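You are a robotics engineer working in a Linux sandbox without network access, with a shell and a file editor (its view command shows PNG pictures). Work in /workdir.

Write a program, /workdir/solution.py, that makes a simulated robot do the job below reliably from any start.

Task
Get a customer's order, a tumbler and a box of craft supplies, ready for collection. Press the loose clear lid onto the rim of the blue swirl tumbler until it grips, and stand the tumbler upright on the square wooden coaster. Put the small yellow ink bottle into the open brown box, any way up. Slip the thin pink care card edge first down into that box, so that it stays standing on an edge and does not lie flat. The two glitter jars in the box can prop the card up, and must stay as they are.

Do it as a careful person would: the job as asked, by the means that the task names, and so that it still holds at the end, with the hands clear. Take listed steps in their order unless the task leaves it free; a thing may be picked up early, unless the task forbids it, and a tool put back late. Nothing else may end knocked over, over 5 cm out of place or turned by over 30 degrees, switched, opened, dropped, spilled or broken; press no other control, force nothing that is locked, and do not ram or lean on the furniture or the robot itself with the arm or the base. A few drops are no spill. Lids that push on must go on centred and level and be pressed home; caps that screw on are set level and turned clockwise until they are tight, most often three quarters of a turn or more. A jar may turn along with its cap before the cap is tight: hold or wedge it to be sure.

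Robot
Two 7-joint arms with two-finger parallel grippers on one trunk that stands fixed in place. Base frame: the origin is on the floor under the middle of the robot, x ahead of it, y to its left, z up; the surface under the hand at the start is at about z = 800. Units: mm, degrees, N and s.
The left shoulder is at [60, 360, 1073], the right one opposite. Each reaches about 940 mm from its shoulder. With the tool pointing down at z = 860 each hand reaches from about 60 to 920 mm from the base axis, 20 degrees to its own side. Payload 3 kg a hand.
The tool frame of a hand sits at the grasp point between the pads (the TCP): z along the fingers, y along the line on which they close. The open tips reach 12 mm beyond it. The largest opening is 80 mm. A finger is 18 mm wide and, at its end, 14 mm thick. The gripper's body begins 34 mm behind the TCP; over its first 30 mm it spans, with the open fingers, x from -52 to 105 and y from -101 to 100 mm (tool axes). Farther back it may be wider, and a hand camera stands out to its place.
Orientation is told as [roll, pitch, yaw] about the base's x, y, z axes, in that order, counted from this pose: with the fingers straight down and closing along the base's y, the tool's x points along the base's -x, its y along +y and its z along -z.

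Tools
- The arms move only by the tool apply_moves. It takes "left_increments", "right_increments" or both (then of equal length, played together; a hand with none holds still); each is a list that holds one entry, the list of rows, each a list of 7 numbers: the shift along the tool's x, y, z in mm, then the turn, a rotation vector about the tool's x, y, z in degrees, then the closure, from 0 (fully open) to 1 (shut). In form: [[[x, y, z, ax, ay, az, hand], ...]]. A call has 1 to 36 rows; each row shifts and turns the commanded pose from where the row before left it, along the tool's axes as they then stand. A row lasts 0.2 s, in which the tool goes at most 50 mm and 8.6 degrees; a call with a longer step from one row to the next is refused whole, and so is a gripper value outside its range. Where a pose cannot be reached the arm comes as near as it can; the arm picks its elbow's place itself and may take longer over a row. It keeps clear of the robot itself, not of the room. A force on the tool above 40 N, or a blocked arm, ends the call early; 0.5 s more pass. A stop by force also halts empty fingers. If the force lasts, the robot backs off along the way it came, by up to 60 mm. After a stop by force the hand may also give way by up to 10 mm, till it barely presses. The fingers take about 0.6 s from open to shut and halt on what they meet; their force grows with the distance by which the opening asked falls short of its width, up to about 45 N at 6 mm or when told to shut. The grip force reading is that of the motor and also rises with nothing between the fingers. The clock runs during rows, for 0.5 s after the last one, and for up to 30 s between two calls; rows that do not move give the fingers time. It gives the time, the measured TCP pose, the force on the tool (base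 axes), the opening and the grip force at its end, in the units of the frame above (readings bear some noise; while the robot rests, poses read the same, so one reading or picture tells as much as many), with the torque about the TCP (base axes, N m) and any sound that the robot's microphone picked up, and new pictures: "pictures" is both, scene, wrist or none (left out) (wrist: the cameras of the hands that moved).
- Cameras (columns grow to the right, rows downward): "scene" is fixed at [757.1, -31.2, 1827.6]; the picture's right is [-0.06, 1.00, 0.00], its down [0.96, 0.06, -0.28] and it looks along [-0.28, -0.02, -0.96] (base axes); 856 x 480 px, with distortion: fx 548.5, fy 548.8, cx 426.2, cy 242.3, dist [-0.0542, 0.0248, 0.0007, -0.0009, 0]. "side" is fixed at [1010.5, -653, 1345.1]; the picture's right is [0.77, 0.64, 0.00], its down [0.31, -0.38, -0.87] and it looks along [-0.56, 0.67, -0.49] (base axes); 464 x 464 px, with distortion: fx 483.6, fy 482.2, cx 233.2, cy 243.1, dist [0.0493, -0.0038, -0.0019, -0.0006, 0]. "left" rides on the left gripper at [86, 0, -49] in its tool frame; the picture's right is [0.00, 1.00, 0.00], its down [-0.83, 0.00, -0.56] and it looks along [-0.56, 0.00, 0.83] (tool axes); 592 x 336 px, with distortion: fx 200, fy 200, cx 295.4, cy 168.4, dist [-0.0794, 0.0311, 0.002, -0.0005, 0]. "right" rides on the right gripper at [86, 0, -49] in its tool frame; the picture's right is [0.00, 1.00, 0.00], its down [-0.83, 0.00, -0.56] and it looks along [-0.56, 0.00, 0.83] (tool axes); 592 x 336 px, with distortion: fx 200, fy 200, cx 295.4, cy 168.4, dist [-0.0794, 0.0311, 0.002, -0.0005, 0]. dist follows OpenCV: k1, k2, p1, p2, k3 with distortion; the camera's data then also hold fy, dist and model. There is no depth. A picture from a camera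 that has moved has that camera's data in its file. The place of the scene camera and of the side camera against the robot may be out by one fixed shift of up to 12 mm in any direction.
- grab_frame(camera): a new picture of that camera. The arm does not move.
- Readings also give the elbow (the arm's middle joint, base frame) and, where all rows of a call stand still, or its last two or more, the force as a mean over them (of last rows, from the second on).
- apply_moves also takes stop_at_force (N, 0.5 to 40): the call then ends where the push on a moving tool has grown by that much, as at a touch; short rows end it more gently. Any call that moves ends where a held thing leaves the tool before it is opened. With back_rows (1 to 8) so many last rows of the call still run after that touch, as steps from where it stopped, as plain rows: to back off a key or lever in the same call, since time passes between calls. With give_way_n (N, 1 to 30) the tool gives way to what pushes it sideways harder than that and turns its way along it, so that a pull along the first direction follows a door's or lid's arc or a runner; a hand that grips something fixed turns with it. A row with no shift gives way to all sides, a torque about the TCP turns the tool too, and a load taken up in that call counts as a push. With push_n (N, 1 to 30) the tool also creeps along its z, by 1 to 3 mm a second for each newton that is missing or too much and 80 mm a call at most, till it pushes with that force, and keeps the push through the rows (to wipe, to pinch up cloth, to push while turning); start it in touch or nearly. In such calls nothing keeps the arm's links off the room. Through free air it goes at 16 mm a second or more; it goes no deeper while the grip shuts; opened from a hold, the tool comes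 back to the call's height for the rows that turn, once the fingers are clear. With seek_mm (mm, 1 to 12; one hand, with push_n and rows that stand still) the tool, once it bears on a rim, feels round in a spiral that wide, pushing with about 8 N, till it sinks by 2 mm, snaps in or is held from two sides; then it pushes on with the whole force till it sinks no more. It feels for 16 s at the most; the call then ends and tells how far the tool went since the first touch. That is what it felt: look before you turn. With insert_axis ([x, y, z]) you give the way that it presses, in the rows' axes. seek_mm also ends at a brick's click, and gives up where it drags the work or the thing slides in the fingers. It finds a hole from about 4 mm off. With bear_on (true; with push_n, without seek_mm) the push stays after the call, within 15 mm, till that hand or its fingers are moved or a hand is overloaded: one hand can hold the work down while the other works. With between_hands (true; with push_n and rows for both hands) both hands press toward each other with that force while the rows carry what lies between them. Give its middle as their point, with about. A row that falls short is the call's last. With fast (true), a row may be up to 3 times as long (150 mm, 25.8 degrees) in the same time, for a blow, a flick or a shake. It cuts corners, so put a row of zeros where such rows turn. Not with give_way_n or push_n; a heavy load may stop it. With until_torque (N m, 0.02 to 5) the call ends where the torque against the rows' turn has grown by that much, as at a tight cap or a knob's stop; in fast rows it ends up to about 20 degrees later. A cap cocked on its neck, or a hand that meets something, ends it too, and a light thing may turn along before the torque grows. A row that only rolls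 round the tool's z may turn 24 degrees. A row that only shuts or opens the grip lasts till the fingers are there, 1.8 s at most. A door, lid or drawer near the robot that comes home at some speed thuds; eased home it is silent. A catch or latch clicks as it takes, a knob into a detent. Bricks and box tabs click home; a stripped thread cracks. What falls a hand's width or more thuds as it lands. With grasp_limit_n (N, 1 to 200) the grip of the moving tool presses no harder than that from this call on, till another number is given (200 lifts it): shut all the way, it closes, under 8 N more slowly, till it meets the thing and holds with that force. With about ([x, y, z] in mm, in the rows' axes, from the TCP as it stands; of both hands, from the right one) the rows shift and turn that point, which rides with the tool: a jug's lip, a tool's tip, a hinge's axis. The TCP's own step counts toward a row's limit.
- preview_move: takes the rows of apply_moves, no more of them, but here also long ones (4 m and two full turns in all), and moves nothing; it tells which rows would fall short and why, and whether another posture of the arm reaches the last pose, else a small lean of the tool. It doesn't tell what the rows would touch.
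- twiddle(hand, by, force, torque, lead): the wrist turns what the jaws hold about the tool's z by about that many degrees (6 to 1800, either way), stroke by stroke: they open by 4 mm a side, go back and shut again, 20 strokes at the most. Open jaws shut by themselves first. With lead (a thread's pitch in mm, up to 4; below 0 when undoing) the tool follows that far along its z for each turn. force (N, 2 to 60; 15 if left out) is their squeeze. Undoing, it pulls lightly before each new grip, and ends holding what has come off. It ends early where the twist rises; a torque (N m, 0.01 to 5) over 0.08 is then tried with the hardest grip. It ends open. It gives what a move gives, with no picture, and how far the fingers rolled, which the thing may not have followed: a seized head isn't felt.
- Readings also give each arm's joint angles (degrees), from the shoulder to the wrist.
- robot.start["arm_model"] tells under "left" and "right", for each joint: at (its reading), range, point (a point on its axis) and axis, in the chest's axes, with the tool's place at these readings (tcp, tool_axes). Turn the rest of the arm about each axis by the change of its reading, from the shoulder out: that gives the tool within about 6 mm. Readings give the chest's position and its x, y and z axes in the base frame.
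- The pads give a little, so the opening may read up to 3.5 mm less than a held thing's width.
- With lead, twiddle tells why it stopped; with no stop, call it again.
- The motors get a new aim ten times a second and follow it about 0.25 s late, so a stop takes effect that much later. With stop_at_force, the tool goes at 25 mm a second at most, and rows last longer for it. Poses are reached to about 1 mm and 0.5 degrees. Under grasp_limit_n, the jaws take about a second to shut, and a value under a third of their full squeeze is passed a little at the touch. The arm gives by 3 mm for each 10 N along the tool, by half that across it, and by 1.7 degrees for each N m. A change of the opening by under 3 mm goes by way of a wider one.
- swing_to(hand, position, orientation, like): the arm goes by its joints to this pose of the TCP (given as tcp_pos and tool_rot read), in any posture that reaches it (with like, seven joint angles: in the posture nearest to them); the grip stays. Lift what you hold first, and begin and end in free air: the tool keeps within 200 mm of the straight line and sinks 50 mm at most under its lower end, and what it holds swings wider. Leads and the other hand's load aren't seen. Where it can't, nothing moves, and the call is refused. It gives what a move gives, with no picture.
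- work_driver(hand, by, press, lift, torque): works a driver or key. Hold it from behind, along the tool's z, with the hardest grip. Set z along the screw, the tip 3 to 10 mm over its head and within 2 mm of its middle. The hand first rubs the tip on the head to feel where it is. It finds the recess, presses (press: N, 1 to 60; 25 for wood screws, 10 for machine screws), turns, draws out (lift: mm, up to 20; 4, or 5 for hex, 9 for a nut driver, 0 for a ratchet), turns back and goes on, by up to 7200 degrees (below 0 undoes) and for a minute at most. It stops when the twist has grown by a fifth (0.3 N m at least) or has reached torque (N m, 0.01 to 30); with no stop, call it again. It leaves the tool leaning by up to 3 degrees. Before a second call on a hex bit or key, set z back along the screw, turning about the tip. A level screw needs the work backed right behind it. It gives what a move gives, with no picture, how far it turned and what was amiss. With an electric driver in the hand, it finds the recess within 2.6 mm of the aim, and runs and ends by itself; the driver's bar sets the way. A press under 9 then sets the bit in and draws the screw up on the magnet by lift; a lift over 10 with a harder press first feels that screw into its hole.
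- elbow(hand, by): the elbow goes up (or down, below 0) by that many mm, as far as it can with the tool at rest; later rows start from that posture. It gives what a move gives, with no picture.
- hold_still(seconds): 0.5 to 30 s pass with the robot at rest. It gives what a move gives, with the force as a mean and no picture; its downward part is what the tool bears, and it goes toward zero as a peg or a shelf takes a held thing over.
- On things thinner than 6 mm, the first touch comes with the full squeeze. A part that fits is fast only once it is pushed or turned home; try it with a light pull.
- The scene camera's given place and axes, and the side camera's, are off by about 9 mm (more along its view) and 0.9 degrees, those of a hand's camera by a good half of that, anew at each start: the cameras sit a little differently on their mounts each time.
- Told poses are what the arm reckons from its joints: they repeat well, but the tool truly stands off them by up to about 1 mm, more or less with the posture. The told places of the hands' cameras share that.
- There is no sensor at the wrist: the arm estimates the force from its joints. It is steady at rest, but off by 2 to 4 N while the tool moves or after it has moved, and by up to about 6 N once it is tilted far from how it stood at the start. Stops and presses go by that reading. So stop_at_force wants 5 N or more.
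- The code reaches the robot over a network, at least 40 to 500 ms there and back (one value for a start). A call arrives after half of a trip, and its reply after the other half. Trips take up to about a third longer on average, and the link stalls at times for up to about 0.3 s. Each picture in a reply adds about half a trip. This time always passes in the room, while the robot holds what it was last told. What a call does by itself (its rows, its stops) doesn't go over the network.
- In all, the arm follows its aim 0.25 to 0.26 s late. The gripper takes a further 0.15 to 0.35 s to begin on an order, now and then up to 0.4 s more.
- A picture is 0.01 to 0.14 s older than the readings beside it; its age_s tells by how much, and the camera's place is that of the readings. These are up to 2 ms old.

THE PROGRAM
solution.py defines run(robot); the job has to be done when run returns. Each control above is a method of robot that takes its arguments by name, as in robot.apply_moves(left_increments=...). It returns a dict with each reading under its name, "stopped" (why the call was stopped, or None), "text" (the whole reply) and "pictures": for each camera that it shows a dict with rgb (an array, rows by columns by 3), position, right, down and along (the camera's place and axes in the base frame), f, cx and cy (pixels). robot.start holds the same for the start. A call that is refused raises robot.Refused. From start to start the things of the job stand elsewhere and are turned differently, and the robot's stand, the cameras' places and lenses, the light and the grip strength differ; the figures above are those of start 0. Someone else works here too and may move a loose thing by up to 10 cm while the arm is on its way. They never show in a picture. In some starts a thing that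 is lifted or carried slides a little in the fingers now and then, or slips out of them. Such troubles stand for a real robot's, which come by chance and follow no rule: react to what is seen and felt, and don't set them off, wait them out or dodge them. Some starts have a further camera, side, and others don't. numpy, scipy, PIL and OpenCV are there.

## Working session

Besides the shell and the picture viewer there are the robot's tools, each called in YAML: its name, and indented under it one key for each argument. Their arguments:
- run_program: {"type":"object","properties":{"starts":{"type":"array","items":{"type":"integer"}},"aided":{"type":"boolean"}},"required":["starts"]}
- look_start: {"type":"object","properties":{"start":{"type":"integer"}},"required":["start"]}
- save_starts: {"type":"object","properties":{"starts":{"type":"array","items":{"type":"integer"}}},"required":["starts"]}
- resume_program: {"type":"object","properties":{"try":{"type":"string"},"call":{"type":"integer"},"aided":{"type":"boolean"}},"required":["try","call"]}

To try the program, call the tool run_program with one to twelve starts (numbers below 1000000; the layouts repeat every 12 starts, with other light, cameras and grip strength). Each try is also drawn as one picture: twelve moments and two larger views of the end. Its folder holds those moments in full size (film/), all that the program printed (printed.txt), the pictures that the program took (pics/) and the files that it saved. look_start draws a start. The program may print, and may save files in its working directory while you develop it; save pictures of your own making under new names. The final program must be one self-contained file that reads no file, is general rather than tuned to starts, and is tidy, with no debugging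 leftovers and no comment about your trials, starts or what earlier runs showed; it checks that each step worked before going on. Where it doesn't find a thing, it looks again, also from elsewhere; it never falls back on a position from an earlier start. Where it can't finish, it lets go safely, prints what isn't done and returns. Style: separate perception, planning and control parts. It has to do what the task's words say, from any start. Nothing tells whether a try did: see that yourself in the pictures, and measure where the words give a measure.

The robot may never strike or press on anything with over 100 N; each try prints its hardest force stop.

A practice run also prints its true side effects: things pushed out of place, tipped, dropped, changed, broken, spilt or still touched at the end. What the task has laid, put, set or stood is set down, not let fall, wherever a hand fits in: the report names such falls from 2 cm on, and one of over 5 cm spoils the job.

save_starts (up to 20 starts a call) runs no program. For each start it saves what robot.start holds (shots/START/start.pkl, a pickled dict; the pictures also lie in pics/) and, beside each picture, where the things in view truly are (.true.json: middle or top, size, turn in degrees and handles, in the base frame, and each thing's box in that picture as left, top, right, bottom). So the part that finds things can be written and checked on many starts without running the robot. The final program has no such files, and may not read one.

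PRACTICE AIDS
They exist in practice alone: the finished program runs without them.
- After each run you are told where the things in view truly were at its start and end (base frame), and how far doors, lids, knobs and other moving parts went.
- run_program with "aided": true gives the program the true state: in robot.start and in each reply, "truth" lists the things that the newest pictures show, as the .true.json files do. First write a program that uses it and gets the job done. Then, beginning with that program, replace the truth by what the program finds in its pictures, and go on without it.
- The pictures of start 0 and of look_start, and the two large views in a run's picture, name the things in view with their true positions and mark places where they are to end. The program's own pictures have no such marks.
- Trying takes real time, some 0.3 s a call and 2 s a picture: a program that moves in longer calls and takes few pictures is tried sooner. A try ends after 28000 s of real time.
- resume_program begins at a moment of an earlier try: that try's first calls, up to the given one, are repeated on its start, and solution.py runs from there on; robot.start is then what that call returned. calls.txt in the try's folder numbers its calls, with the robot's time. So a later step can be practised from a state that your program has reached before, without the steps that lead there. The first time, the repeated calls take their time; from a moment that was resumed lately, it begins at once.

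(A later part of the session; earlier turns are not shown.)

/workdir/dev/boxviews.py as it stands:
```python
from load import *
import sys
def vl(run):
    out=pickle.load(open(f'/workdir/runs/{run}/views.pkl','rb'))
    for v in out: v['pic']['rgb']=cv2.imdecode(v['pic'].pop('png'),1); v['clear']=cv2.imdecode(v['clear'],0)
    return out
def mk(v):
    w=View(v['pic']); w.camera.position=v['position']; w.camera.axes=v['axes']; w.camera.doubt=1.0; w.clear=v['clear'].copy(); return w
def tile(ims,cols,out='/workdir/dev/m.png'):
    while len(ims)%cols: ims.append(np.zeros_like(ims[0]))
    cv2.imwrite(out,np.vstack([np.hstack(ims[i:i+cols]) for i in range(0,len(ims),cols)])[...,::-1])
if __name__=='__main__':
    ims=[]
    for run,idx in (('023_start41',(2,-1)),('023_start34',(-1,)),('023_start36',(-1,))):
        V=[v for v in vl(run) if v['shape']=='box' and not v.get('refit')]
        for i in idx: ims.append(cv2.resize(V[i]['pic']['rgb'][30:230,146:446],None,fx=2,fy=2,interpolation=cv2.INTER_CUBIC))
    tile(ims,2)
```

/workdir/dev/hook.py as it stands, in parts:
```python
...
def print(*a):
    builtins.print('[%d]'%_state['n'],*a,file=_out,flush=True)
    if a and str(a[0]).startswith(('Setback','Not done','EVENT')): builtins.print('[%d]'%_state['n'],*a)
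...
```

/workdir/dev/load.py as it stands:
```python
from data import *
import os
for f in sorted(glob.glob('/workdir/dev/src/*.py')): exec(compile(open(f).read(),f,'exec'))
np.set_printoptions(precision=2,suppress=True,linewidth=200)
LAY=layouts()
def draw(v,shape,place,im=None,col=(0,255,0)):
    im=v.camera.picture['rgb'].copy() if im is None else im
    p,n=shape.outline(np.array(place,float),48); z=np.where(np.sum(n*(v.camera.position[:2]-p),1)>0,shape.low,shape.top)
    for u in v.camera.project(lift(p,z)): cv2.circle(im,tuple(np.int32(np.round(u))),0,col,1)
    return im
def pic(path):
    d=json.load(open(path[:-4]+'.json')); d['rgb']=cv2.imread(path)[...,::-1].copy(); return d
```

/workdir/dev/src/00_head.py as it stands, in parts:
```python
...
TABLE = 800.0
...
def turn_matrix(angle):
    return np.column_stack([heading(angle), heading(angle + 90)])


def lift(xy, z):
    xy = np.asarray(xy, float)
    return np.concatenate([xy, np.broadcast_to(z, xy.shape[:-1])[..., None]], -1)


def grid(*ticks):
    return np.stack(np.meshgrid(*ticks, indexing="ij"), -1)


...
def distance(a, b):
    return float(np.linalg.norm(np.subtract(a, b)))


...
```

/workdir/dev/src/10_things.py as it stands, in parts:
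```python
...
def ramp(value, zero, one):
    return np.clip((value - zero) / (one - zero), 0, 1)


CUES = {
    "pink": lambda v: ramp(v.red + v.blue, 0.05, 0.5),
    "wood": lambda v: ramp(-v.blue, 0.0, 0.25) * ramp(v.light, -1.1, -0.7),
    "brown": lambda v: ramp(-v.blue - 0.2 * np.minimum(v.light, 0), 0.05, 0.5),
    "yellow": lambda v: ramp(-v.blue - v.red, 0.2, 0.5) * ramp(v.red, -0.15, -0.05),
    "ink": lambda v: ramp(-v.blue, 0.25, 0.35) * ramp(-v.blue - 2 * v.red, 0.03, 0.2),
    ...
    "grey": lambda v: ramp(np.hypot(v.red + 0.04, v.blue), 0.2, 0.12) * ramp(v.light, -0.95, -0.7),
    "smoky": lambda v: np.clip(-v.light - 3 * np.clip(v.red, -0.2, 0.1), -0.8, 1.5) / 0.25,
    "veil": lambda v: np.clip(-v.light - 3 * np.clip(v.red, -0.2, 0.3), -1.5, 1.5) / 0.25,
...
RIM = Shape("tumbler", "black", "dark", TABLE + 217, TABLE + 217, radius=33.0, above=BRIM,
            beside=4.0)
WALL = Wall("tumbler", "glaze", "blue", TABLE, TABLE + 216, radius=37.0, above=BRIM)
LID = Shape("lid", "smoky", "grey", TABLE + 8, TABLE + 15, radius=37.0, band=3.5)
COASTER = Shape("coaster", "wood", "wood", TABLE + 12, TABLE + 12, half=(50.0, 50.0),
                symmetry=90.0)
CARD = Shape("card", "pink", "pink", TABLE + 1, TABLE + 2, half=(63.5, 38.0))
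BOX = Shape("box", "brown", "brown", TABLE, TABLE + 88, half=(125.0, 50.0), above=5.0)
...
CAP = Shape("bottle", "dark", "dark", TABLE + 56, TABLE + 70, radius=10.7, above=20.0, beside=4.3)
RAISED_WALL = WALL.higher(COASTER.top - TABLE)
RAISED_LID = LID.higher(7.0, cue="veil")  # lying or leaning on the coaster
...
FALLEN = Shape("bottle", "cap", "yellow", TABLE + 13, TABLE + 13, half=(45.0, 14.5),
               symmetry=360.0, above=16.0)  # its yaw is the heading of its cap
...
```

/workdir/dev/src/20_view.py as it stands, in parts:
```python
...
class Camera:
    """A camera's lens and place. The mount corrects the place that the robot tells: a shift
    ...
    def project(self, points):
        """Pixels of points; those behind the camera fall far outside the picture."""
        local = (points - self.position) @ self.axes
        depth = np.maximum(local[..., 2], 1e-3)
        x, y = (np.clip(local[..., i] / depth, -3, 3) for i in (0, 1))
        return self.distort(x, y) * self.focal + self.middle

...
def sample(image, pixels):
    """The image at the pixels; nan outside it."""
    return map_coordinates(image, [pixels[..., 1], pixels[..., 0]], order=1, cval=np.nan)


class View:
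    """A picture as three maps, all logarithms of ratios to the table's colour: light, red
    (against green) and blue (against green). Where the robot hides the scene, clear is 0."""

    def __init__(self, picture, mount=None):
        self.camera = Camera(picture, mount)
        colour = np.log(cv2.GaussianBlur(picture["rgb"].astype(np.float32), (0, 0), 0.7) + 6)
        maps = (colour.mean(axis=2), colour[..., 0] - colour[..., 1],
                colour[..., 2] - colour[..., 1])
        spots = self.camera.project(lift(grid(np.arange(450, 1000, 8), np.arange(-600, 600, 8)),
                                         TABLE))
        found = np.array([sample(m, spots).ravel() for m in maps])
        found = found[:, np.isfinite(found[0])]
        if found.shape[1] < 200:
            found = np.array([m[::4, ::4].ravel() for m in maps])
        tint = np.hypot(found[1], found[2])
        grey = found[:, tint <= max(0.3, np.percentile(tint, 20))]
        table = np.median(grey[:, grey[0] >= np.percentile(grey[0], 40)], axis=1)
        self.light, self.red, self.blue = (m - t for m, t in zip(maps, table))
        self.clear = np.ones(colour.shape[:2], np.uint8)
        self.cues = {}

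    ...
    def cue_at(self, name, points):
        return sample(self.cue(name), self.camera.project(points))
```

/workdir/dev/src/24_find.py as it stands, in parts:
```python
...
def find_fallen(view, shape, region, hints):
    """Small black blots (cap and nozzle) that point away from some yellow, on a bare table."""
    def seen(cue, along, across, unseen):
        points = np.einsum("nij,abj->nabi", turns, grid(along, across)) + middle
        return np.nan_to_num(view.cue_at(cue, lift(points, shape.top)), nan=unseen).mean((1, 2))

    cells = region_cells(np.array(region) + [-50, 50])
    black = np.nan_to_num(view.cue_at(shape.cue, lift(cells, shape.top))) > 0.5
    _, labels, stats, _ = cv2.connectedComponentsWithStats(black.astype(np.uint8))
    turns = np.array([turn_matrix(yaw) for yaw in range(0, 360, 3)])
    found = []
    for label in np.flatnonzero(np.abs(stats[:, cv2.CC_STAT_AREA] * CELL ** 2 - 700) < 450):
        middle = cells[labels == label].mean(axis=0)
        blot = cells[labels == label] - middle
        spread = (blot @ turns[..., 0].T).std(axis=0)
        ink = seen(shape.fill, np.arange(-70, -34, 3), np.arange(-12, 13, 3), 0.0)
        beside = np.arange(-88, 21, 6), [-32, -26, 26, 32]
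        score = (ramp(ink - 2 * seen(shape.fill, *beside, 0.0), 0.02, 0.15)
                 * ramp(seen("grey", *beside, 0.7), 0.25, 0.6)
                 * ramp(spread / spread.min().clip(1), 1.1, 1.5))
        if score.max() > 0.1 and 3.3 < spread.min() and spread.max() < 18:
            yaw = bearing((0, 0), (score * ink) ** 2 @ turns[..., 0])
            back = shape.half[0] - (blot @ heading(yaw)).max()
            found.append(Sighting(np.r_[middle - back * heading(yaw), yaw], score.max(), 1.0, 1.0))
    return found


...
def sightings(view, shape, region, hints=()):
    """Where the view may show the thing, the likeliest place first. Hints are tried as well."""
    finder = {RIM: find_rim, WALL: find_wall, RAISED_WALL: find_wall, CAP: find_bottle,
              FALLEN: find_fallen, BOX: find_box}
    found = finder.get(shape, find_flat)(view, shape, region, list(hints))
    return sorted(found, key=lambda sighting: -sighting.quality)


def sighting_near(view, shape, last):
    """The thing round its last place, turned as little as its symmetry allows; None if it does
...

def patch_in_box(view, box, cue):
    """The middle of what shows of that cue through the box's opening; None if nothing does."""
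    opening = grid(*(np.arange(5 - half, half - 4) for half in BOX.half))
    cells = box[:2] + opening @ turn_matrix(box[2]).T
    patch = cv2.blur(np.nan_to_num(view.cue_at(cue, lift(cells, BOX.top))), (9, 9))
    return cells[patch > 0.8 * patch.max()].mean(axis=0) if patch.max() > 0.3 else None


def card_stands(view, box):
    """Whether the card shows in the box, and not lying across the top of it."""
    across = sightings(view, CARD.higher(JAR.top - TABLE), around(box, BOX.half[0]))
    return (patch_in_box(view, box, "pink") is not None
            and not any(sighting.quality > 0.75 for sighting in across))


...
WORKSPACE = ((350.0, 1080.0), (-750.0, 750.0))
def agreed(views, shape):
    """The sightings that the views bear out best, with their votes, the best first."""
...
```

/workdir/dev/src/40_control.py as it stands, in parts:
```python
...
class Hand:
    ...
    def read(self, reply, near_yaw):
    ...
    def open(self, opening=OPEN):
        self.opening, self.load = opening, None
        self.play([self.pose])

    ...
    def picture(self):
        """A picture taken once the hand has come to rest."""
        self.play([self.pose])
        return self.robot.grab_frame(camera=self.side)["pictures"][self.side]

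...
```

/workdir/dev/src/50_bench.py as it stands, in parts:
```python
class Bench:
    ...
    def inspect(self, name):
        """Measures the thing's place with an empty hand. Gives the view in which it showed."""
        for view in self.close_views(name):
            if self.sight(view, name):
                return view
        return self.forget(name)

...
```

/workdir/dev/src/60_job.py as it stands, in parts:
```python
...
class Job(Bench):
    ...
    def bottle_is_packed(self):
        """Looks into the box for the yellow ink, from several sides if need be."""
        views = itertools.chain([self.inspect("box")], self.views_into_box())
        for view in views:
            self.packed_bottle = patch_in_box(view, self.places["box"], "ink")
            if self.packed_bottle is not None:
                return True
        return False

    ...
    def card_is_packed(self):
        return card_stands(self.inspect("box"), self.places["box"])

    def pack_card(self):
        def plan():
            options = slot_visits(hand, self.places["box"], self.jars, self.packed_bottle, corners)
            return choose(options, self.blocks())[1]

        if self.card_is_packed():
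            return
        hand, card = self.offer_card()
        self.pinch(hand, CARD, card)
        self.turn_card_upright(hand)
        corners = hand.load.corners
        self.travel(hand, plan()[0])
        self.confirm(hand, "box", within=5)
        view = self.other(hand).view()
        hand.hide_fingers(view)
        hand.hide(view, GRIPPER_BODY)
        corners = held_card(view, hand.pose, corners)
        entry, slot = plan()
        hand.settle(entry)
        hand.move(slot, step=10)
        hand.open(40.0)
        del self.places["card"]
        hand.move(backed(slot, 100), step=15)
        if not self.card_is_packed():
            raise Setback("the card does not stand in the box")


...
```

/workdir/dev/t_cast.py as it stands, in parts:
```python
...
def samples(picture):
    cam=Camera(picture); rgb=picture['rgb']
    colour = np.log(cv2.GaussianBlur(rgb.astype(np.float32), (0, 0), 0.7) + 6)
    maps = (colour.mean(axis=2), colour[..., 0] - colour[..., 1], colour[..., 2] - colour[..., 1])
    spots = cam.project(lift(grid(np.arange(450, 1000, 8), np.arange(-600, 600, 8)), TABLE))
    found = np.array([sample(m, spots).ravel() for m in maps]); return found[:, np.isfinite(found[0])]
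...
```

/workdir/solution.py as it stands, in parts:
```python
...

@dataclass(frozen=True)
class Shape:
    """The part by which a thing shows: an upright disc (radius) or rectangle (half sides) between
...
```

```bash
cd /workdir/dev; python - <<'E'
import re
p='src/20_view.py'; s=open(p).read()
old=s[s.index("        tint = np.hypot(found[1], found[2])"):s.index("        self.light, self.red, self.blue")]
s=s.replace(old,"")
s=s.replace("(m - t for m, t in zip(maps, table))","(m - t for m, t in zip(maps, table_colour(found.T)))")
s=s.replace('''class View:''','''def table_colour(samples):
    """Of rows of light, red and blue: the well lit ones with the commonest tint are the table."""
    bright = samples[samples[:, 0] >= np.median(samples[:, 0]), 1:]
    tints = bright[::max(1, len(bright) // 400)]
    alike = np.linalg.norm(tints[:, None] - tints, axis=2) < 0.08
    table = samples[np.linalg.norm(samples[:, 1:] - tints[alike.sum(axis=1).argmax()], axis=1) < 0.3]
    return np.median(table[table[:, 0] >= np.percentile(table[:, 0], 40)], axis=0)


class View:''')
s=s.replace('''    table = samples[np.linalg.norm(samples[:, 1:] - tints[alike.sum(axis=1).argmax()], axis=1) < 0.3]
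''','''    commonest = tints[np.argmax(alike.sum(axis=1))]
    table = samples[np.linalg.norm(samples[:, 1:] - commonest, axis=1) < 0.3]
''')
open(p,'w').write(s)
E
cat > t_66.py <<'E'
from boxviews import *
V=[v for v in vl('036_start66') if v.get('search') and v['n']<=201]
ims=[]
for v in V[:8]:
    w=mk(v); u=w.camera.project(np.array([499,233,813.]))
    r=sightings(w,FALLEN,WORKSPACE)
    print(v['n'],u,[(s.place,round(s.quality,2)) for s in r])
    im=v['pic']['rgb']; x,y=np.int32(u); im=cv2.copyMakeBorder(im,100,100,100,100,0)
    ims.append(cv2.resize(im[y+40:y+160,x+40:x+160],(360,360),interpolation=cv2.INTER_CUBIC) if 0<y+40<im.shape[0]-120 and 0<x+40<im.shape[1]-120 else np.zeros((360,360,3),np.uint8))
tile(ims,4)
E
python t_66.py; grep -n 'Setback\|EVENT\|true ' ../runs/036_start66/trace.txt | grep -v 'pick bottle' | awk -F'[][]' '$2>300' | cut -c1-200 | head -40
```

```text
167 [594.71 118.71] []
167 [201.27 121.11] [(array([ 499.79,  232.03, -175.82]), np.float64(0.29)), (array([921.64, 321.92, 138.34]), np.float64(0.13))]
167 [482.6  396.45] []
170 [258.12   1.26] []
173 [346.56   0.67] [(array([1034.46,  313.06, -146.81]), np.float64(0.66))]
176 [338.52 134.71] []
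181 [528.43 133.67] [(array([ 499.26,  242.07, -161.81]), np.float64(0.17))]
186 [210.03 138.84] [(array([497.49, 229.19, 179.48]), np.float64(0.37))]
143:[313] Setback: the bottle is nowhere to be seen.
156:[345]       true bottle [ 499.  231.  816. -104.   95.]  in left [  5.7 -11.3  24.9] w 34.0
158:[345] Setback: the left hand has met something.
159:[346]       true bottle [502. 223. 816. -89.  91.]  in left [ -2.4 -16.7  25.1] w 54.0
168:[365] Setback: the left hand did not get where it should.
169:[366]       true bottle [504. 217. 816. -89.  91.]  in left [ -7.4 -19.5  25.4] w 51.1
178:[385]       true bottle [507. 216. 816. -90.  91.]  in left [-10.2 -20.4  25.2] w 30.3
179:[385] Setback: the left hand did not get where it should.
180:[386]       true bottle [509. 211. 816. -91.  91.]  in left [-14.6 -23.5  25.5] w 50.0
190:[405] Setback: the left hand has met something.
191:[406]       true bottle [507. 206. 816. -88.  92.]  in left [-18.8 -27.9  22.4] w 50.3
200:[425]       true bottle [509. 201. 816. -81.  91.]  in left [-23.8 -31.2   9.4] w 30.0
203:[430]       true bottle [526. 175. 816. -80.  91.]  in left [-21.9 -28.3  -1.4] w 30.0
204:[430]       true card [522. 219. 801. 143.   0.]  in left [ 7.8  4.4 13.6] w 30.0
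209:[439]       true bottle [529. 174. 819. -78.  85.]  in left [-31.4  26.6  22.6] w 79.9
210:[439]       true card [523. 218. 809. 144.   8.]  in left [ 0.1 -5.2 31.3] w 79.9
211:[439] Setback: the left hand did not get where it should.
212:[441]       true bottle [527. 175. 816. -81.  91.]  in left [-32.3  29.5  79.4] w 79.9
213:[441]       true card [522. 218. 801. 143.   0.]  in left [-0.9 -0.2 94.7] w 79.9
222:[460]       true bottle [529. 174. 819. -78.  85.]  in left [-31.5  25.6  22.7] w 79.9
223:[460]       true card [523. 218. 809. 143.   8.]  in left [-0.  -6.2 31.1] w 79.9
224:[460] Setback: the left hand did not get where it should.
226:[462]       true bottle [526. 175. 816. -81.  91.]  in left [-32.1  28.3  79.6] w 79.9
227:[462]       true card [522. 218. 801. 143.   0.]  in left [-0.  -0.6 94.7] w 79.9
```

View /workdir/dev/m.png

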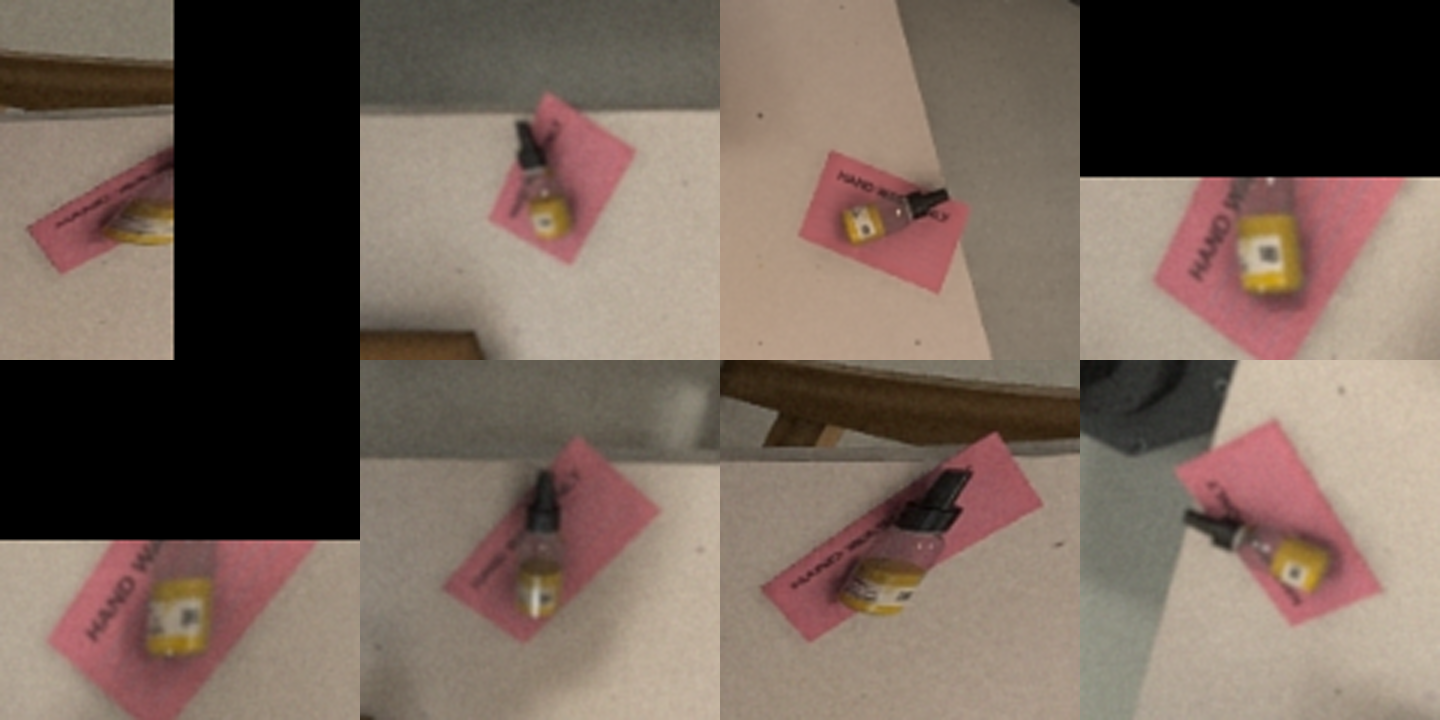

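```bash
cd /workdir/dev; python - <<'E'
p='src/10_things.py'; s=open(p).read()
s=s.replace('''    "smoky":''','''    "flat": lambda v: np.maximum(CUES["grey"](v), CUES["pink"](v) * ramp(v.light, -1.3, -1.0)),
    "smoky":''')
open(p,'w').write(s)
p='src/24_find.py'; s=open(p).read()
s=s.replace('''ramp(seen("grey", *beside, 0.7), 0.25, 0.6)''','''ramp(seen("flat", *beside, 0.7), 0.25, 0.6)''')
s=s.replace('''that point away from some yellow, on a bare table."""''','''that point away from some yellow, on table or card."""''')
open(p,'w').write(s)
E
cat > t_66b.py <<'E'
from boxviews import *
V=[v for v in vl('036_start66') if v.get('search') and v['n']<=201]
W=[mk(v) for v in V]
for v,w in zip(V,W):
    r=sightings(w,FALLEN,WORKSPACE)
    print(v['n'],[(s.place,round(s.quality,2)) for s in r], 'card light', np.nanmedian(sample(w.light,w.camera.project(lift(grid(np.arange(500,540),np.arange(180,200)),801.)))))
print([(round(a,2),b.place) for a,b in agreed(W[:3],FALLEN)])
print([(round(a,2),b.place) for a,b in agreed(W,FALLEN)])
E
python t_66b.py; ls t_*.py
```

```text
167 [] card light -0.2081502
167 [(array([ 499.59,  233.56, -172.35]), np.float64(1.0)), (array([921.64, 321.92, 138.34]), np.float64(0.13))] card light -0.19750139
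167 [(array([ 512.  ,  255.03, -174.73]), np.float64(0.86))] card light 0.030389622
170 [] card light -0.18118024
173 [(array([1034.46,  313.06, -146.81]), np.float64(0.66))] card light -0.1675202
176 [(array([ 499.16,  233.64, -169.04]), np.float64(0.24))] card light -0.40647358
181 [(array([ 500.64,  239.08, -169.3 ]), np.float64(1.0))] card light -0.23887718
186 [(array([ 497.31,  231.69, -175.22]), np.float64(1.0))] card light -0.17107752
191 [] card light -1.327944
196 [(array([ 497.43,  232.84, -174.59]), np.float64(1.0))] card light -0.11764039
201 [] card light -0.29143572
201 [] card light -0.29143572
[(np.float64(1.16), array([ 499.59,  233.56, -172.35])), (np.float64(1.16), array([ 512.  ,  255.03, -174.73]))]
[(np.float64(3.11), array([ 499.59,  233.56, -172.35])), (np.float64(3.11), array([ 500.64,  239.08, -169.3 ])), (np.float64(3.11), array([ 497.31,  231.69, -175.22])), (np.float64(3.11), array([ 497.43,  232.84, -174.59])), (np.float64(3.11), array([ 512.  ,  255.03, -174.73])), (np.float64(0.31), array([1034.46,  313.06, -146.81]))]
t_66.py
t_66b.py
t_body.py
t_bot.py
t_cal.py
t_cast.py
t_cast2.py
t_cast3.py
t_col.py
t_edge.py
t_fit.py
t_lid.py
t_lidmap.py
t_pink.py
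t_pink2.py
t_plan0.py
t_plan1.py
t_plan2.py
t_right.py
t_right2.py
t_right3.py
t_rim.py
t_side.py
t_side2.py
t_side3.py
t_sur.py
t_v.py
t_v72.py
t_wall.py
```

```bash
cd /workdir/dev; python - <<'E'
p='src/24_find.py'; s=open(p).read()
s=s.replace('''def patch_in_box(view, box, cue):
    """The middle of what shows of that cue through the box's opening; None if nothing does."""''','''def patch_in_box(view, box, cue, least):
    """The middle of what shows of that cue through the box's opening; None if nothing shows with
    at least that strength."""''')
s=s.replace("if patch.max() > 0.3 else None","if patch.max() > least else None")
s=s.replace('''patch_in_box(view, box, "pink") is not None''','''patch_in_box(view, box, "pink", 0.7) is not None''')
open(p,'w').write(s)
p='src/60_job.py'; s=open(p).read()
s=s.replace('''self.places["box"], "ink")''','''self.places["box"], "ink", 0.3)''')
s=s.replace('''        if self.card_is_packed():
            return
        hand, card''','''        if "card" in self.places:
            self.inspect("box")
        elif self.card_is_packed():
            return
        hand, card''')
open(p,'w').write(s)
E
cat > t_pink3.py <<'E'
from boxviews import *
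res={}
for f in sorted(glob.glob('/workdir/runs/0[23]*/views.pkl')):
    run=f.split('/')[3]
    if int(run[:3])<23: continue
    try: V=[v for v in vl(run) if v['shape']=='box' and not v.get('refit') and not v.get('search') and v['last'] is not None]
    except Exception as e: continue
    for v in V:
        t=v['true']
        if 'box' not in t or 'card' not in t or 'bottle' not in t: continue
        w=mk(v); box=np.r_[t['box'][:2],-90]
        opening = grid(*(np.arange(5 - half, half - 4) for half in BOX.half))
        cells = box[:2] + opening @ turn_matrix(box[2]).T
        for cue,name in (('pink','card'),('ink','bottle')):
            patch = cv2.blur(np.nan_to_num(w.cue_at(cue, lift(cells, BOX.top))), (9, 9))
            inside=abs(t[name][0]-box[0])<50 and abs(t[name][1]-box[1])<125 and t[name][2]<880
            res.setdefault((cue,bool(inside)),[]).append((round(float(patch.max()),2),int((patch>0.3).sum()),run,v['n']))
for k,r in sorted(res.items()):
    r.sort(); print(k,len(r),r[:8] if k[1] else r[-8:])
E
python t_pink3.py; python t_sur.py > sur.txt; python - <<'E'
import re
rows=open('/workdir/dev/sur.txt').read().split('\n')
R={}
for r in rows:
    for n,a,b in re.findall(r'(\w+) (\d\.\d\d)/(\d\.\d\d)',r): R.setdefault(n,[]).append((float(a),float(b),r.split()[0]))
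for n,l in R.items(): print(n,'lowest',sorted(l)[:4],'wrong',sorted(l,key=lambda e:e[0]-e[1])[:3])
E
```

```text
('ink', False) 170 [(0.17, 0, '036_start66', 206), (0.18, 0, '026_start56', 125), (0.19, 0, '036_start66', 332), (0.19, 0, '036_start66', 412), (0.2, 0, '036_start66', 372), (0.24, 0, '036_start72', 48), (0.32, 3, '036_start72', 42), (0.4, 119, '036_start72', 45)]
('ink', True) 76 [(0.0, 0, '023_start41', 343), (0.55, 114, '025_start25', 156), (0.59, 175, '023_start41', 154), (0.59, 210, '023_start41', 140), (0.61, 187, '023_start41', 331), (0.62, 193, '023_start41', 268), (0.62, 204, '023_start41', 233), (0.64, 183, '023_start41', 198)]
('pink', False) 225 [(0.43, 102, '025_start36', 163), (0.46, 47, '036_start74', 175), (0.47, 112, '036_start67', 40), (0.48, 54, '026_start57', 333), (0.49, 122, '023_start36', 100), (0.49, 307, '025_start36', 145), (0.52, 339, '023_start36', 338), (0.65, 239, '025_start36', 117)]
('pink', True) 21 [(0.9, 704, '036_start67', 259), (1.0, 3024, '025_start48', 226), (1.0, 3068, '023_start36', 351), (1.0, 3481, '025_start36', 265), (1.0, 4414, '025_start25', 241), (1.0, 4460, '036_start73', 261), (1.0, 4480, '025_start41', 238), (1.0, 4507, '036_start69', 252)]
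tumb lowest [(0.63, 0.0, '1078'), (0.65, 0.0, '1000'), (0.65, 0.0, '1022'), (0.65, 0.0, '1041')] wrong [(0.63, 0.0, '1078'), (0.65, 0.0, '1000'), (0.65, 0.0, '1022')]
lid lowest [(0.5, 0.33, '1035'), (0.62, 0.0, '13'), (0.72, 0.0, '1016'), (0.94, 0.21, '1018')] wrong [(0.5, 0.33, '1035'), (1.16, 0.58, '1076'), (0.62, 0.0, '13')]
coas lowest [(0.66, 0.3, '1056'), (0.98, 0.31, '1041'), (1.15, 0.48, '1021'), (1.23, 0.0, '1020')] wrong [(0.66, 0.3, '1056'), (1.23, 0.6, '1069'), (1.15, 0.48, '1021')]
card lowest [(0.65, 0.0, '1041'), (1.03, 0.19, '1052'), (1.14, 1.14, '1002'), (1.3, 0.0, '1022')] wrong [(1.14, 1.14, '1002'), (1.3, 1.3, '1046'), (1.93, 1.93, '1062')]
box lowest [(1.07, 0.0, '1038'), (1.42, 0.0, '1024'), (1.46, 0.0, '1021'), (1.49, 0.0, '1077')] wrong [(1.07, 0.0, '1038'), (1.42, 0.0, '1024'), (1.46, 0.0, '1021')]
bott lowest [(0.26, 0.0, '1053'), (0.28, 0.0, '1'), (0.28, 0.0, '1009'), (0.57, 0.0, '1031')] wrong [(0.26, 0.0, '1053'), (0.28, 0.0, '1'), (0.28, 0.0, '1009')]
```

```bash
cd /workdir/dev; grep -E '^(1002|1046|1062|1035|1056) ' sur.txt; sed -i "s/^res={}/res={}; CUES['pink2']=lambda v: ramp(v.red + v.blue, 0.05, 0.5)*ramp(v.light,-2.0,-1.5); CUES['pink3']=lambda v: ramp(v.red + v.blue, 0.05, 0.5)*ramp(v.light,-1.7,-1.2)/; s/(('pink','card'),('ink','bottle'))/(('pink2','card'),('pink3','card'))/" t_pink3.py; python t_pink3.py
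```

```text
1002  tumb 1.27/0.00( 4) lid 1.53/0.00( 6) coas 1.76/0.25(15) card 1.14/1.14(12)[551. 253.] box 1.50/0.00(15) bott 0.81/0.00( 9) 1.8s
1035  tumb 1.42/0.00( 7) lid 0.50/0.33(27)[ 925. -627.] coas 1.30/0.24( 5) card 1.53/0.25( 4) box 1.78/0.00( 4) bott 1.95/0.00( 2) 1.7s
1046  tumb 1.03/0.00( 2) lid 1.87/0.40( 2)[ 933. -582.] coas 1.95/0.00( 9) card 1.30/1.30( 6)[455. 166.] box 1.95/0.00( 8) bott 1.89/0.00( 6) 2.0s
1056  tumb 1.31/0.00( 1) lid 1.82/0.00(17) coas 0.66/0.30(22) card 1.95/0.00(13) box 1.66/0.00(18) bott 1.91/0.00( 9) 2.0s
1062  tumb 1.19/0.00(22) lid 1.78/0.00( 1) coas 1.29/0.21(25) card 1.93/1.93( 8)[519. 202.] box 1.68/0.00(24) bott 1.28/0.00(10) 1.8s
('pink2', False) 225 [(0.03, 0, '036_start68', 154), (0.03, 0, '036_start71', 203), (0.03, 0, '036_start72', 103), (0.03, 0, '036_start72', 485), (0.04, 0, '023_start44', 226), (0.04, 0, '026_start57', 333), (0.04, 0, '036_start71', 182), (0.07, 0, '036_start71', 185)]
('pink2', True) 21 [(0.79, 677, '036_start67', 259), (1.0, 2983, '025_start48', 226), (1.0, 3026, '023_start36', 351), (1.0, 3044, '025_start36', 265), (1.0, 3691, '034_start56', 188), (1.0, 3722, '025_start25', 241), (1.0, 3738, '023_start38', 401), (1.0, 3761, '025_start41', 238)]
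('pink3', False) 225 [(0.02, 0, '023_start41', 331), (0.02, 0, '025_start36', 145), (0.02, 0, '036_start71', 203), (0.02, 0, '036_start72', 48), (0.03, 0, '036_start71', 185), (0.03, 0, '036_start72', 103), (0.03, 0, '036_start72', 485), (0.04, 0, '023_start44', 226)]
('pink3', True) 21 [(0.61, 601, '036_start67', 259), (1.0, 2958, '025_start48', 226), (1.0, 2978, '023_start36', 351), (1.0, 2993, '025_start36', 265), (1.0, 3411, '034_start56', 188), (1.0, 3423, '023_start38', 401), (1.0, 3443, '025_start25', 241), (1.0, 3494, '025_start50', 397)]
```

```bash
cd /workdir/dev; cat > t_reg.py <<'E'
from boxviews import *
import sys
from multiprocessing import Pool
SH={(s.name,s.cue):s for s in (RIM,WALL,LID,COASTER,CARD,BOX,CAP,RAISED_LID,FALLEN)}
def one(run):
    out=[]
    for v in vl(run):
        if v.get('search') or v['last'] is None or v.get('refit'): continue
        sh=SH[v['shape'],v['cue']]; t=v['true'].get(v['shape'])
        if t is None or v['n']<40: continue
        if sh is WALL and t[2]>915: sh=RAISED_WALL
        r=sighting_near(mk(v),sh,v['last'])
        out.append((run,v['n'],sh.name+sh.cue,0 if r is None else r.quality,-1 if r is None else distance(r.place[:2],t[:2])))
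    return out
if __name__=='__main__':
    runs=[f.split('/')[3] for f in sorted(glob.glob('/workdir/runs/0[23]*/views.pkl')) if int(f.split('/')[3][:3]) in (23,25,26,36)]
    with Pool(os.cpu_count()) as p: R=sum(p.map(one,runs),[])
    pickle.dump(R,open(sys.argv[1],'wb'))
    for k in sorted({r[2] for r in R}):
        L=[r for r in R if r[2]==k and not r[0].endswith('72')]; q=np.array([r[3] for r in L]); e=np.array([r[4] for r in L])
        print(k,len(L),'q',np.percentile(q,[0,2,10,50]),'miss',(e<0).sum(),'err',np.percentile(e[e>=0],[50,90,98,100]))
    print([(r[1],r[2],round(r[3],2),round(r[4],1)) for r in R if r[0].endswith('72')][:30])
E
nproc; time python t_reg.py regA.pkl
python - <<'E'
p='src/20_view.py'; s=open(p).read()
a=s.index("def table_colour"); b=s.index("        self.clear = np.ones")
s=s[:a]+'''def table_colour(samples):
    """Of samples of red, green and blue, the well lit ones of the commonest tint are the table."""
    logs = np.log(samples + 6)
    light, tints = logs.mean(axis=1), logs[:, [0, 2]] - logs[:, [1]]
    bright = tints[light >= np.median(light)][::len(light) // 800 + 1]
    alike = np.linalg.norm(bright[:, None] - bright, axis=2) < 0.08
    grey = np.linalg.norm(tints - bright[np.argmax(alike.sum(axis=1))], axis=1) < 0.3
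    return np.median(samples[grey & (light >= np.percentile(light[grey], 40))], axis=0)


class View:
    """A picture as three maps, all logarithms of ratios to the table's colour: light, red
    (against green) and blue (against green). Where the robot hides the scene, clear is 0."""

    def __init__(self, picture, mount=None):
        self.camera = Camera(picture, mount)
        rgb = cv2.GaussianBlur(picture["rgb"].astype(np.float32), (0, 0), 0.7)
        spots = self.camera.project(lift(grid(np.arange(450, 1000, 8), np.arange(-600, 600, 8)),
                                         TABLE))
        found = np.column_stack([sample(rgb[..., i], spots).ravel() for i in range(3)])
        found = found[np.isfinite(found[:, 0])]
        table = table_colour(found if len(found) >= 200 else rgb[::4, ::4].reshape(-1, 3))
        colour = np.log((rgb / table * table.mean() + 6) / (table.mean() + 6))
        self.light = colour.mean(axis=2)
        self.red, self.blue = colour[..., 0] - colour[..., 1], colour[..., 2] - colour[..., 1]
'''+s[b:]
open(p,'w').write(s)
p='src/10_things.py'; s=open(p).read()
s=s.replace('''ramp(v.red + v.blue, 0.05, 0.5),''','''ramp(v.red + v.blue, 0.05, 0.5) * ramp(v.light, -2.0, -1.5),''')
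s=s.replace('''CUES["pink"](v) * ramp(v.light, -1.3, -1.0))''','''CUES["pink"](v))''')
open(p,'w').write(s)
E
time python t_reg.py regB.pkl; sed -i "s/(('pink2','card'),('pink3','card'))/(('pink','card'),('ink','bottle'))/" t_pink3.py; python t_pink3.py
```

```text
2
('ink', False) 170 [(0.08, 0, '036_start66', 206), (0.08, 0, '036_start66', 412), (0.09, 0, '036_start66', 372), (0.13, 0, '036_start66', 332), (0.23, 0, '026_start56', 125), (0.53, 542, '036_start72', 48), (0.6, 854, '036_start72', 42), (0.79, 1007, '036_start72', 45)]
('ink', True) 76 [(0.0, 0, '023_start41', 343), (0.64, 239, '023_start41', 331), (0.64, 256, '023_start41', 154), (0.64, 269, '023_start41', 140), (0.66, 272, '023_start41', 233), (0.66, 276, '023_start41', 268), (0.67, 162, '025_start25', 156), (0.68, 238, '023_start41', 198)]
('pink', False) 225 [(0.03, 0, '036_start68', 154), (0.03, 0, '036_start71', 203), (0.04, 0, '023_start34', 140), (0.04, 0, '023_start36', 260), (0.04, 0, '023_start44', 226), (0.04, 0, '026_start54', 299), (0.04, 0, '036_start71', 182), (0.08, 0, '036_start71', 185)]
('pink', True) 21 [(0.83, 810, '036_start67', 259), (1.0, 2998, '025_start48', 226), (1.0, 3065, '023_start36', 351), (1.0, 3084, '025_start36', 265), (1.0, 3672, '034_start56', 188), (1.0, 3683, '025_start25', 241), (1.0, 3742, '025_start41', 238), (1.0, 3749, '023_start38', 401)]multiprocessing.pool.RemoteTraceback: 
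"""
Traceback (most recent call last):
  File "/workdir/dev/t_reg.py", line 9, in one
    sh=SH[v['shape'],v['cue']]; t=v['true'].get(v['shape'])
                     ~^^^^^^^
KeyError: 'cue'
"""

The above exception was the direct cause of the following exception:

Traceback (most recent call last):
  File "/workdir/dev/t_reg.py", line 17, in <module>
    with Pool(os.cpu_count()) as p: R=sum(p.map(one,runs),[])
                                          ~~~~~^^^^^^^^^^
KeyError: 'cue'

real	0m14.925s
user	0m24.467s
sys	0m1.413s
multiprocessing.pool.RemoteTraceback: 
"""
Traceback (most recent call last):
  File "/workdir/dev/t_reg.py", line 9, in one
    sh=SH[v['shape'],v['cue']]; t=v['true'].get(v['shape'])
                     ~^^^^^^^
KeyError: 'cue'
"""

The above exception was the direct cause of the following exception:

Traceback (most recent call last):
  File "/workdir/dev/t_reg.py", line 17, in <module>
    with Pool(os.cpu_count()) as p: R=sum(p.map(one,runs),[])
                                          ~~~~~^^^^^^^^^^
KeyError: 'cue'

real	0m14.546s
user	0m24.322s
sys	0m1.087s
```

```bash
cd /workdir/dev; cat > t_v72b.py <<'E'
from boxviews import *
V=vl('036_start72'); ims=[]
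for n in (45,60):
    v=[v for v in V if v['n']==n][0]; w=mk(v); ims.append(v['pic']['rgb'])
    rgb=v['pic']['rgb'].astype(float)
    t=v['true']['box']; 
    for name,pt in (('table',[t[0]-110,t[1],800]),('floor',[t[0],t[1]+100,804]),('jar',[t[0],t[1]+45,893]),('wall',[t[0]+49,t[1],860])):
        u=w.camera.project(np.array(pt,float)); x,y=np.int32(u); print(n,name,rgb[y-2:y+3,x-2:x+3].mean((0,1)),[round(float(m[y-2:y+3,x-2:x+3].mean()),2) for m in (w.light,w.red,w.blue)])
    ims.append(cv2.cvtColor(np.uint8(255*np.nan_to_num(w.cue('ink'))),cv2.COLOR_GRAY2RGB))
tile(ims,2)
E
python t_v72b.py
```

```text
45 table [ 85.48  87.76 132.2 ] [-0.35, 0.38, 0.17]
45 floor [41.44 55.96 57.24] [-0.98, 0.12, -0.21]
45 jar [106.72 165.12 200.28] [0.05, -0.01, -0.04]
45 wall [47.04 57.28 48.84] [-0.97, 0.21, -0.35]
60 table [121.2   80.2   87.88] [-0.26, 0.38, 0.12]
60 floor [74.44 54.44 33.76] [-0.81, 0.27, -0.38]
60 jar [144.08 139.4  127.56] [0.09, 0.02, -0.05]
60 wall [60.96 43.48 24.32] [-1.03, 0.29, -0.46]
```

View /workdir/dev/m.png

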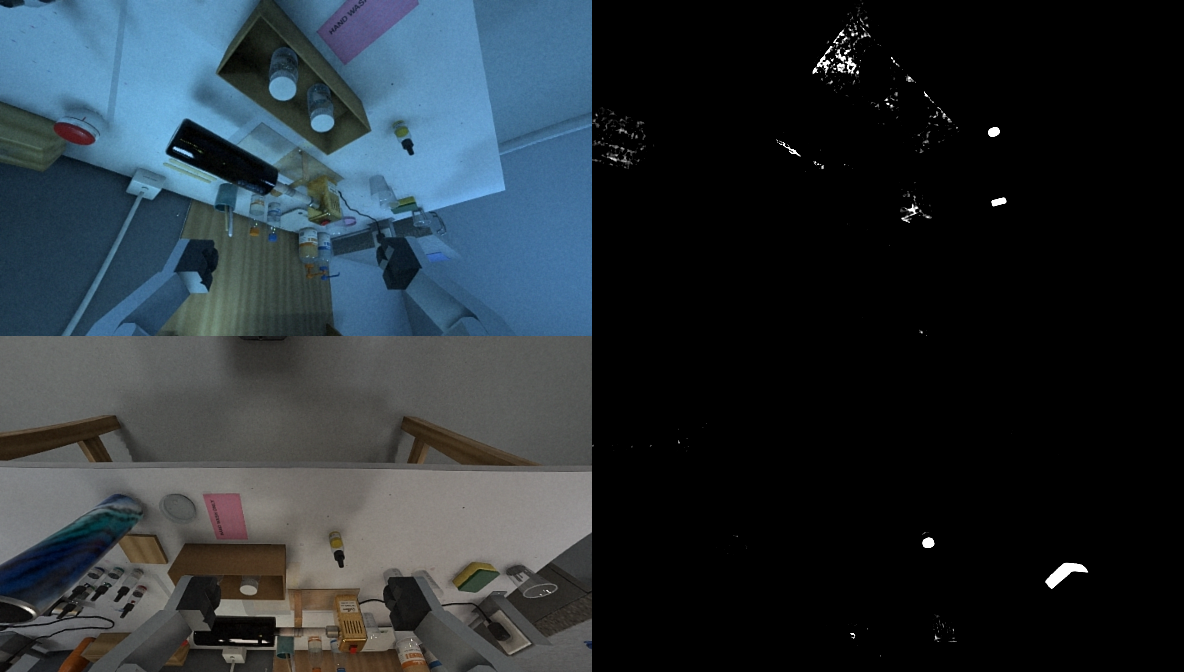

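```bash
cd /workdir/dev; cat > t_ink.py <<'E'
from boxviews import *
D=[]
for f in sorted(glob.glob('/workdir/runs/0[23]*/views.pkl')):
    run=f.split('/')[3]
    if int(run[:3])<23: continue
    for v in vl(run):
        t=v['true']
        if v['shape']!='box' or v.get('refit') or v.get('search') or v['last'] is None or 'box' not in t or 'bottle' not in t: continue
        w=mk(v); box=np.r_[t['box'][:2],-90]
        opening = grid(*(np.arange(5 - half, half - 4) for half in BOX.half))
        u = w.camera.project(lift(box[:2] + opening @ turn_matrix(box[2]).T,BOX.top))
        M=[np.nan_to_num(sample(np.where(w.clear,m,np.nan),u)).astype(np.float32) for m in (w.light,w.red,w.blue)]
        D.append((bool(abs(t['bottle'][0]-box[0])<50 and abs(t['bottle'][1]-box[1])<125 and t['bottle'][2]<880),run,v['n'],M))
for b0,b1,k,y0,y1 in [(.25,.35,2,.03,.2),(.35,.5,2,.03,.2),(.45,.6,2,.03,.2),(.3,.45,2,.1,.3),(.4,.55,2,.1,.3),(.35,.5,2,.15,.35),(.4,.55,1,.3,.5),(.4,.55,1.5,.2,.4),(.4,.55,3,0,.2)]:
    R={True:[],False:[]}
    for ins,run,n,(l,r,b) in D: R[ins].append((round(float(cv2.blur(ramp(-b,b0,b1)*ramp(-b-k*r,y0,y1),(9,9)).max()),2),run[-2:]))
    print((b0,b1,k,y0,y1),'false',sorted(R[False])[-5:],'true',sorted(R[True])[1:5],sorted(R[True])[15])
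E
python t_ink.py; sed -i "s/if v.get('search') or v\['last'\] is None or v.get('refit'): continue/if v.get('search') or v['last'] is None or v.get('refit') or 'cue' not in v: continue/" t_reg.py; cp src/20_view.py /tmp/new20.py; cp src_035/20_view.py src/20_view.py; python t_reg.py regA.pkl;  cp /tmp/new20.py src/20_view.py; python t_reg.py regB.pkl
```

```text
(0.25, 0.35, 2, 0.03, 0.2) false [(0.12, '66'), (0.19, '56'), (0.55, '72'), (0.61, '72'), (0.82, '72')] true [(0.62, '41'), (0.65, '41'), (0.65, '41'), (0.66, '41')] (0.96, '34')
(0.35, 0.5, 2, 0.03, 0.2) false [(0.12, '66'), (0.19, '56'), (0.41, '72'), (0.44, '72'), (0.46, '72')] true [(0.48, '41'), (0.48, '41'), (0.48, '41'), (0.51, '41')] (0.87, '73')
(0.45, 0.6, 2, 0.03, 0.2) false [(0.06, '66'), (0.12, '66'), (0.17, '72'), (0.19, '56'), (0.24, '72')] true [(0.15, '25'), (0.16, '25'), (0.28, '41'), (0.29, '41')] (0.61, '34')
(0.3, 0.45, 2, 0.1, 0.3) false [(0.05, '56'), (0.06, '66'), (0.29, '72'), (0.41, '72'), (0.45, '72')] true [(0.23, '25'), (0.29, '25'), (0.47, '41'), (0.47, '41')] (0.69, '69')
(0.4, 0.55, 2, 0.1, 0.3) false [(0.05, '56'), (0.06, '66'), (0.14, '72'), (0.19, '72'), (0.29, '72')] true [(0.14, '25'), (0.17, '25'), (0.36, '41'), (0.37, '41')] (0.63, '41')
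(0.35, 0.5, 2, 0.15, 0.35) false [(0.01, '56'), (0.03, '66'), (0.16, '72'), (0.23, '72'), (0.31, '72')] true [(0.06, '25'), (0.09, '25'), (0.37, '41'), (0.39, '41')] (0.46, '73')
(0.4, 0.55, 1, 0.3, 0.5) false [(0.35, '66'), (0.36, '66'), (0.37, '55'), (0.4, '66'), (0.54, '66')] true [(0.07, '25'), (0.08, '25'), (0.28, '41'), (0.29, '41')] (0.49, '69')
(0.4, 0.55, 1.5, 0.2, 0.4) false [(0.1, '66'), (0.11, '72'), (0.14, '66'), (0.15, '72'), (0.26, '72')] true [(0.1, '25'), (0.12, '25'), (0.33, '41'), (0.34, '41')] (0.55, '34')
(0.4, 0.55, 3, 0, 0.2) false [(0.0, '76'), (0.0, '76'), (0.13, '72'), (0.13, '72'), (0.27, '72')] true [(0.03, '25'), (0.06, '25'), (0.35, '36'), (0.35, '41')] (0.43, '34')
bottlecap 4 q [1. 1. 1. 1.] miss 0 err [3.13 3.85 4.08 4.13]
bottledark 42 q [0.   0.56 1.   1.  ] miss 1 err [0.8  1.32 2.06 2.14]
boxbrown 85 q [0.97 0.98 1.   1.  ] miss 0 err [0.94 1.49 1.63 2.38]
cardpink 92 q [0.77 0.8  0.84 1.  ] miss 0 err [0.61 1.16 5.97 6.53]
coasterwood 20 q [0.83 0.88 1.   1.  ] miss 0 err [1.39 2.84 5.62 5.86]
lidsmoky 44 q [0.   0.   0.   0.77] miss 6 err [0.99 2.86 3.62 3.79]
tumblerblack 38 q [0.9  0.9  0.94 1.  ] miss 0 err [0.79 1.8  2.35 2.7 ]
tumblerglaze 57 q [0.48 0.52 0.6  0.72] miss 0 err [1.16 2.71 3.8  5.18]
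[(42, 'boxbrown', np.float64(0.99), 2.3), (45, 'boxbrown', np.float64(0.98), 2.4), (48, 'boxbrown', np.float64(0.92), 1.9), (84, 'boxbrown', np.float64(1.0), 1.8), (90, 'lidsmoky', np.float64(0.79), 2.4), (93, 'lidsmoky', np.float64(0.73), 1.5), (96, 'lidsmoky', np.float64(0.69), 1.9), (103, 'boxbrown', np.float64(0.95), 3.5), (138, 'lidsmoky', np.float64(0.73), 2.4), (141, 'lidsmoky', np.float64(0.71), 0.3), (144, 'lidsmoky', np.float64(0.74), 2.1), (151, 'boxbrown', np.float64(1.0), 1.8), (190, 'lidsmoky', np.float64(0.62), 5.0), (193, 'lidsmoky', np.float64(0.8), 1.2), (196, 'lidsmoky', np.float64(0.79), 2.5), (204, 'boxbrown', np.float64(0.97), 3.2), (243, 'lidsmoky', np.float64(0.45), 3.4), (246, 'lidsmoky', np.float64(0.69), 0.5), (249, 'lidsmoky', np.float64(0.73), 2.4), (257, 'boxbrown', np.float64(1.0), 1.9), (297, 'tumblerglaze', np.float64(0.8), 1.9), (300, 'coasterwood', np.float64(1.0), 2.1), (303, 'coasterwood', np.float64(1.0), 2.1), (306, 'coasterwood', np.float64(1.0), 2.3), (312, 'tumblerglaze', np.float64(0.82), 2.2), (328, 'tumblerglaze', np.float64(0.76), 2.4), (331, 'coasterwood', np.float64(1.0), 2.0), (334, 'coasterwood', np.float64(1.0), 2.7), (337, 'coasterwood', np.float64(1.0), 1.9), (343, 'tumblerglaze', np.float64(0.8), 2.0)]Traceback (most recent call last):
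  File "/workdir/dev/t_reg.py", line 1, in <module>
    from boxviews import *
  File "/workdir/dev/boxviews.py", line 1, in <module>
    from load import *
  File "/workdir/dev/load.py", line 3, in <module>
    for f in sorted(glob.glob('/workdir/dev/src/*.py')): exec(compile(open(f).read(),f,'exec'))
                                                         ~~~~^^^^^^^^^^^^^^^^^^^^^^^^^^^^^^^^^^
  File "/workdir/dev/src/30_planning.py", line 18, in <module>
    GRIPPER_BODY = np.vstack([box_points((-22, 22), (-101, 101), (-64, -34)),
                              ~~~~~~~~~~^^^^^^^^^^^^^^^^^^^^^^^^^^^^^^^^^^^^
  File "/workdir/dev/src/30_planning.py", line 10, in box_points
    points = grid(*ticks)
TypeError: grid() takes 2 positional arguments but 3 were given
```

```bash
cd /workdir/dev; python - <<'E'
s=open('/workdir/runs/036_start66/solution.py').read()
a=s.index('class View:'); b=s.index('@dataclass\nclass Sighting')
open('/tmp/oldview.py','w').write(s[a:b])
E
sed "s#^SH=#exec(open('/tmp/oldview.py').read()); import boxviews; boxviews.View=View\nSH=#" t_reg.py > t_regold.py; python t_regold.py regA.pkl | cut -c1-200; python - <<'E'
import pickle
A=pickle.load(open('/workdir/dev/regA.pkl','rb')); B=pickle.load(open('/workdir/dev/regB.pkl','rb'))
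for a,b in zip(A,B):
    if not a[0].endswith('72') and (abs(a[3]-b[3])>0.12 or b[4]<0): print(a[:3],round(a[3],2),round(b[3],2),round(a[4],1),round(b[4],1))
E
```

```text
bottlecap 4 q [1. 1. 1. 1.] miss 0 err [3.13 3.87 4.09 4.15]
bottledark 42 q [0.61 0.74 1.   1.  ] miss 0 err [0.79 1.32 2.05 2.13]
boxbrown 85 q [0.97 0.98 1.   1.  ] miss 0 err [0.92 1.48 1.62 2.39]
cardpink 92 q [0.77 0.8  0.84 1.  ] miss 0 err [0.61 1.16 5.97 6.54]
coasterwood 20 q [0.83 0.88 1.   1.  ] miss 0 err [1.39 2.84 5.62 5.86]
lidsmoky 44 q [0.   0.   0.   0.77] miss 6 err [0.99 2.86 3.62 3.79]
tumblerblack 38 q [0.9  0.9  0.94 1.  ] miss 0 err [0.79 1.8  2.35 2.7 ]
tumblerglaze 57 q [0.45 0.53 0.61 0.71] miss 0 err [1.17 2.7  3.84 5.19]
[(42, 'boxbrown', 0, -1), (45, 'boxbrown', 0, -1), (48, 'boxbrown', 0, -1), (84, 'boxbrown', np.float64(1.0), 1.8), (90, 'lidsmoky', 0, -1), (93, 'lidsmoky', 0, -1), (96, 'lidsmoky', 0, -1), (103, 'bo
('026_start54', 165, 'lidsmoky') 0 0 -1 -1
('026_start54', 168, 'lidsmoky') 0 0 -1 -1
('026_start54', 171, 'lidsmoky') 0 0 -1 -1
('026_start55', 250, 'bottledark') 0.61 0 0.9 -1
('026_start58', 172, 'lidsmoky') 0 0 -1 -1
('026_start58', 175, 'lidsmoky') 0 0 -1 -1
('026_start58', 178, 'lidsmoky') 0 0 -1 -1
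```

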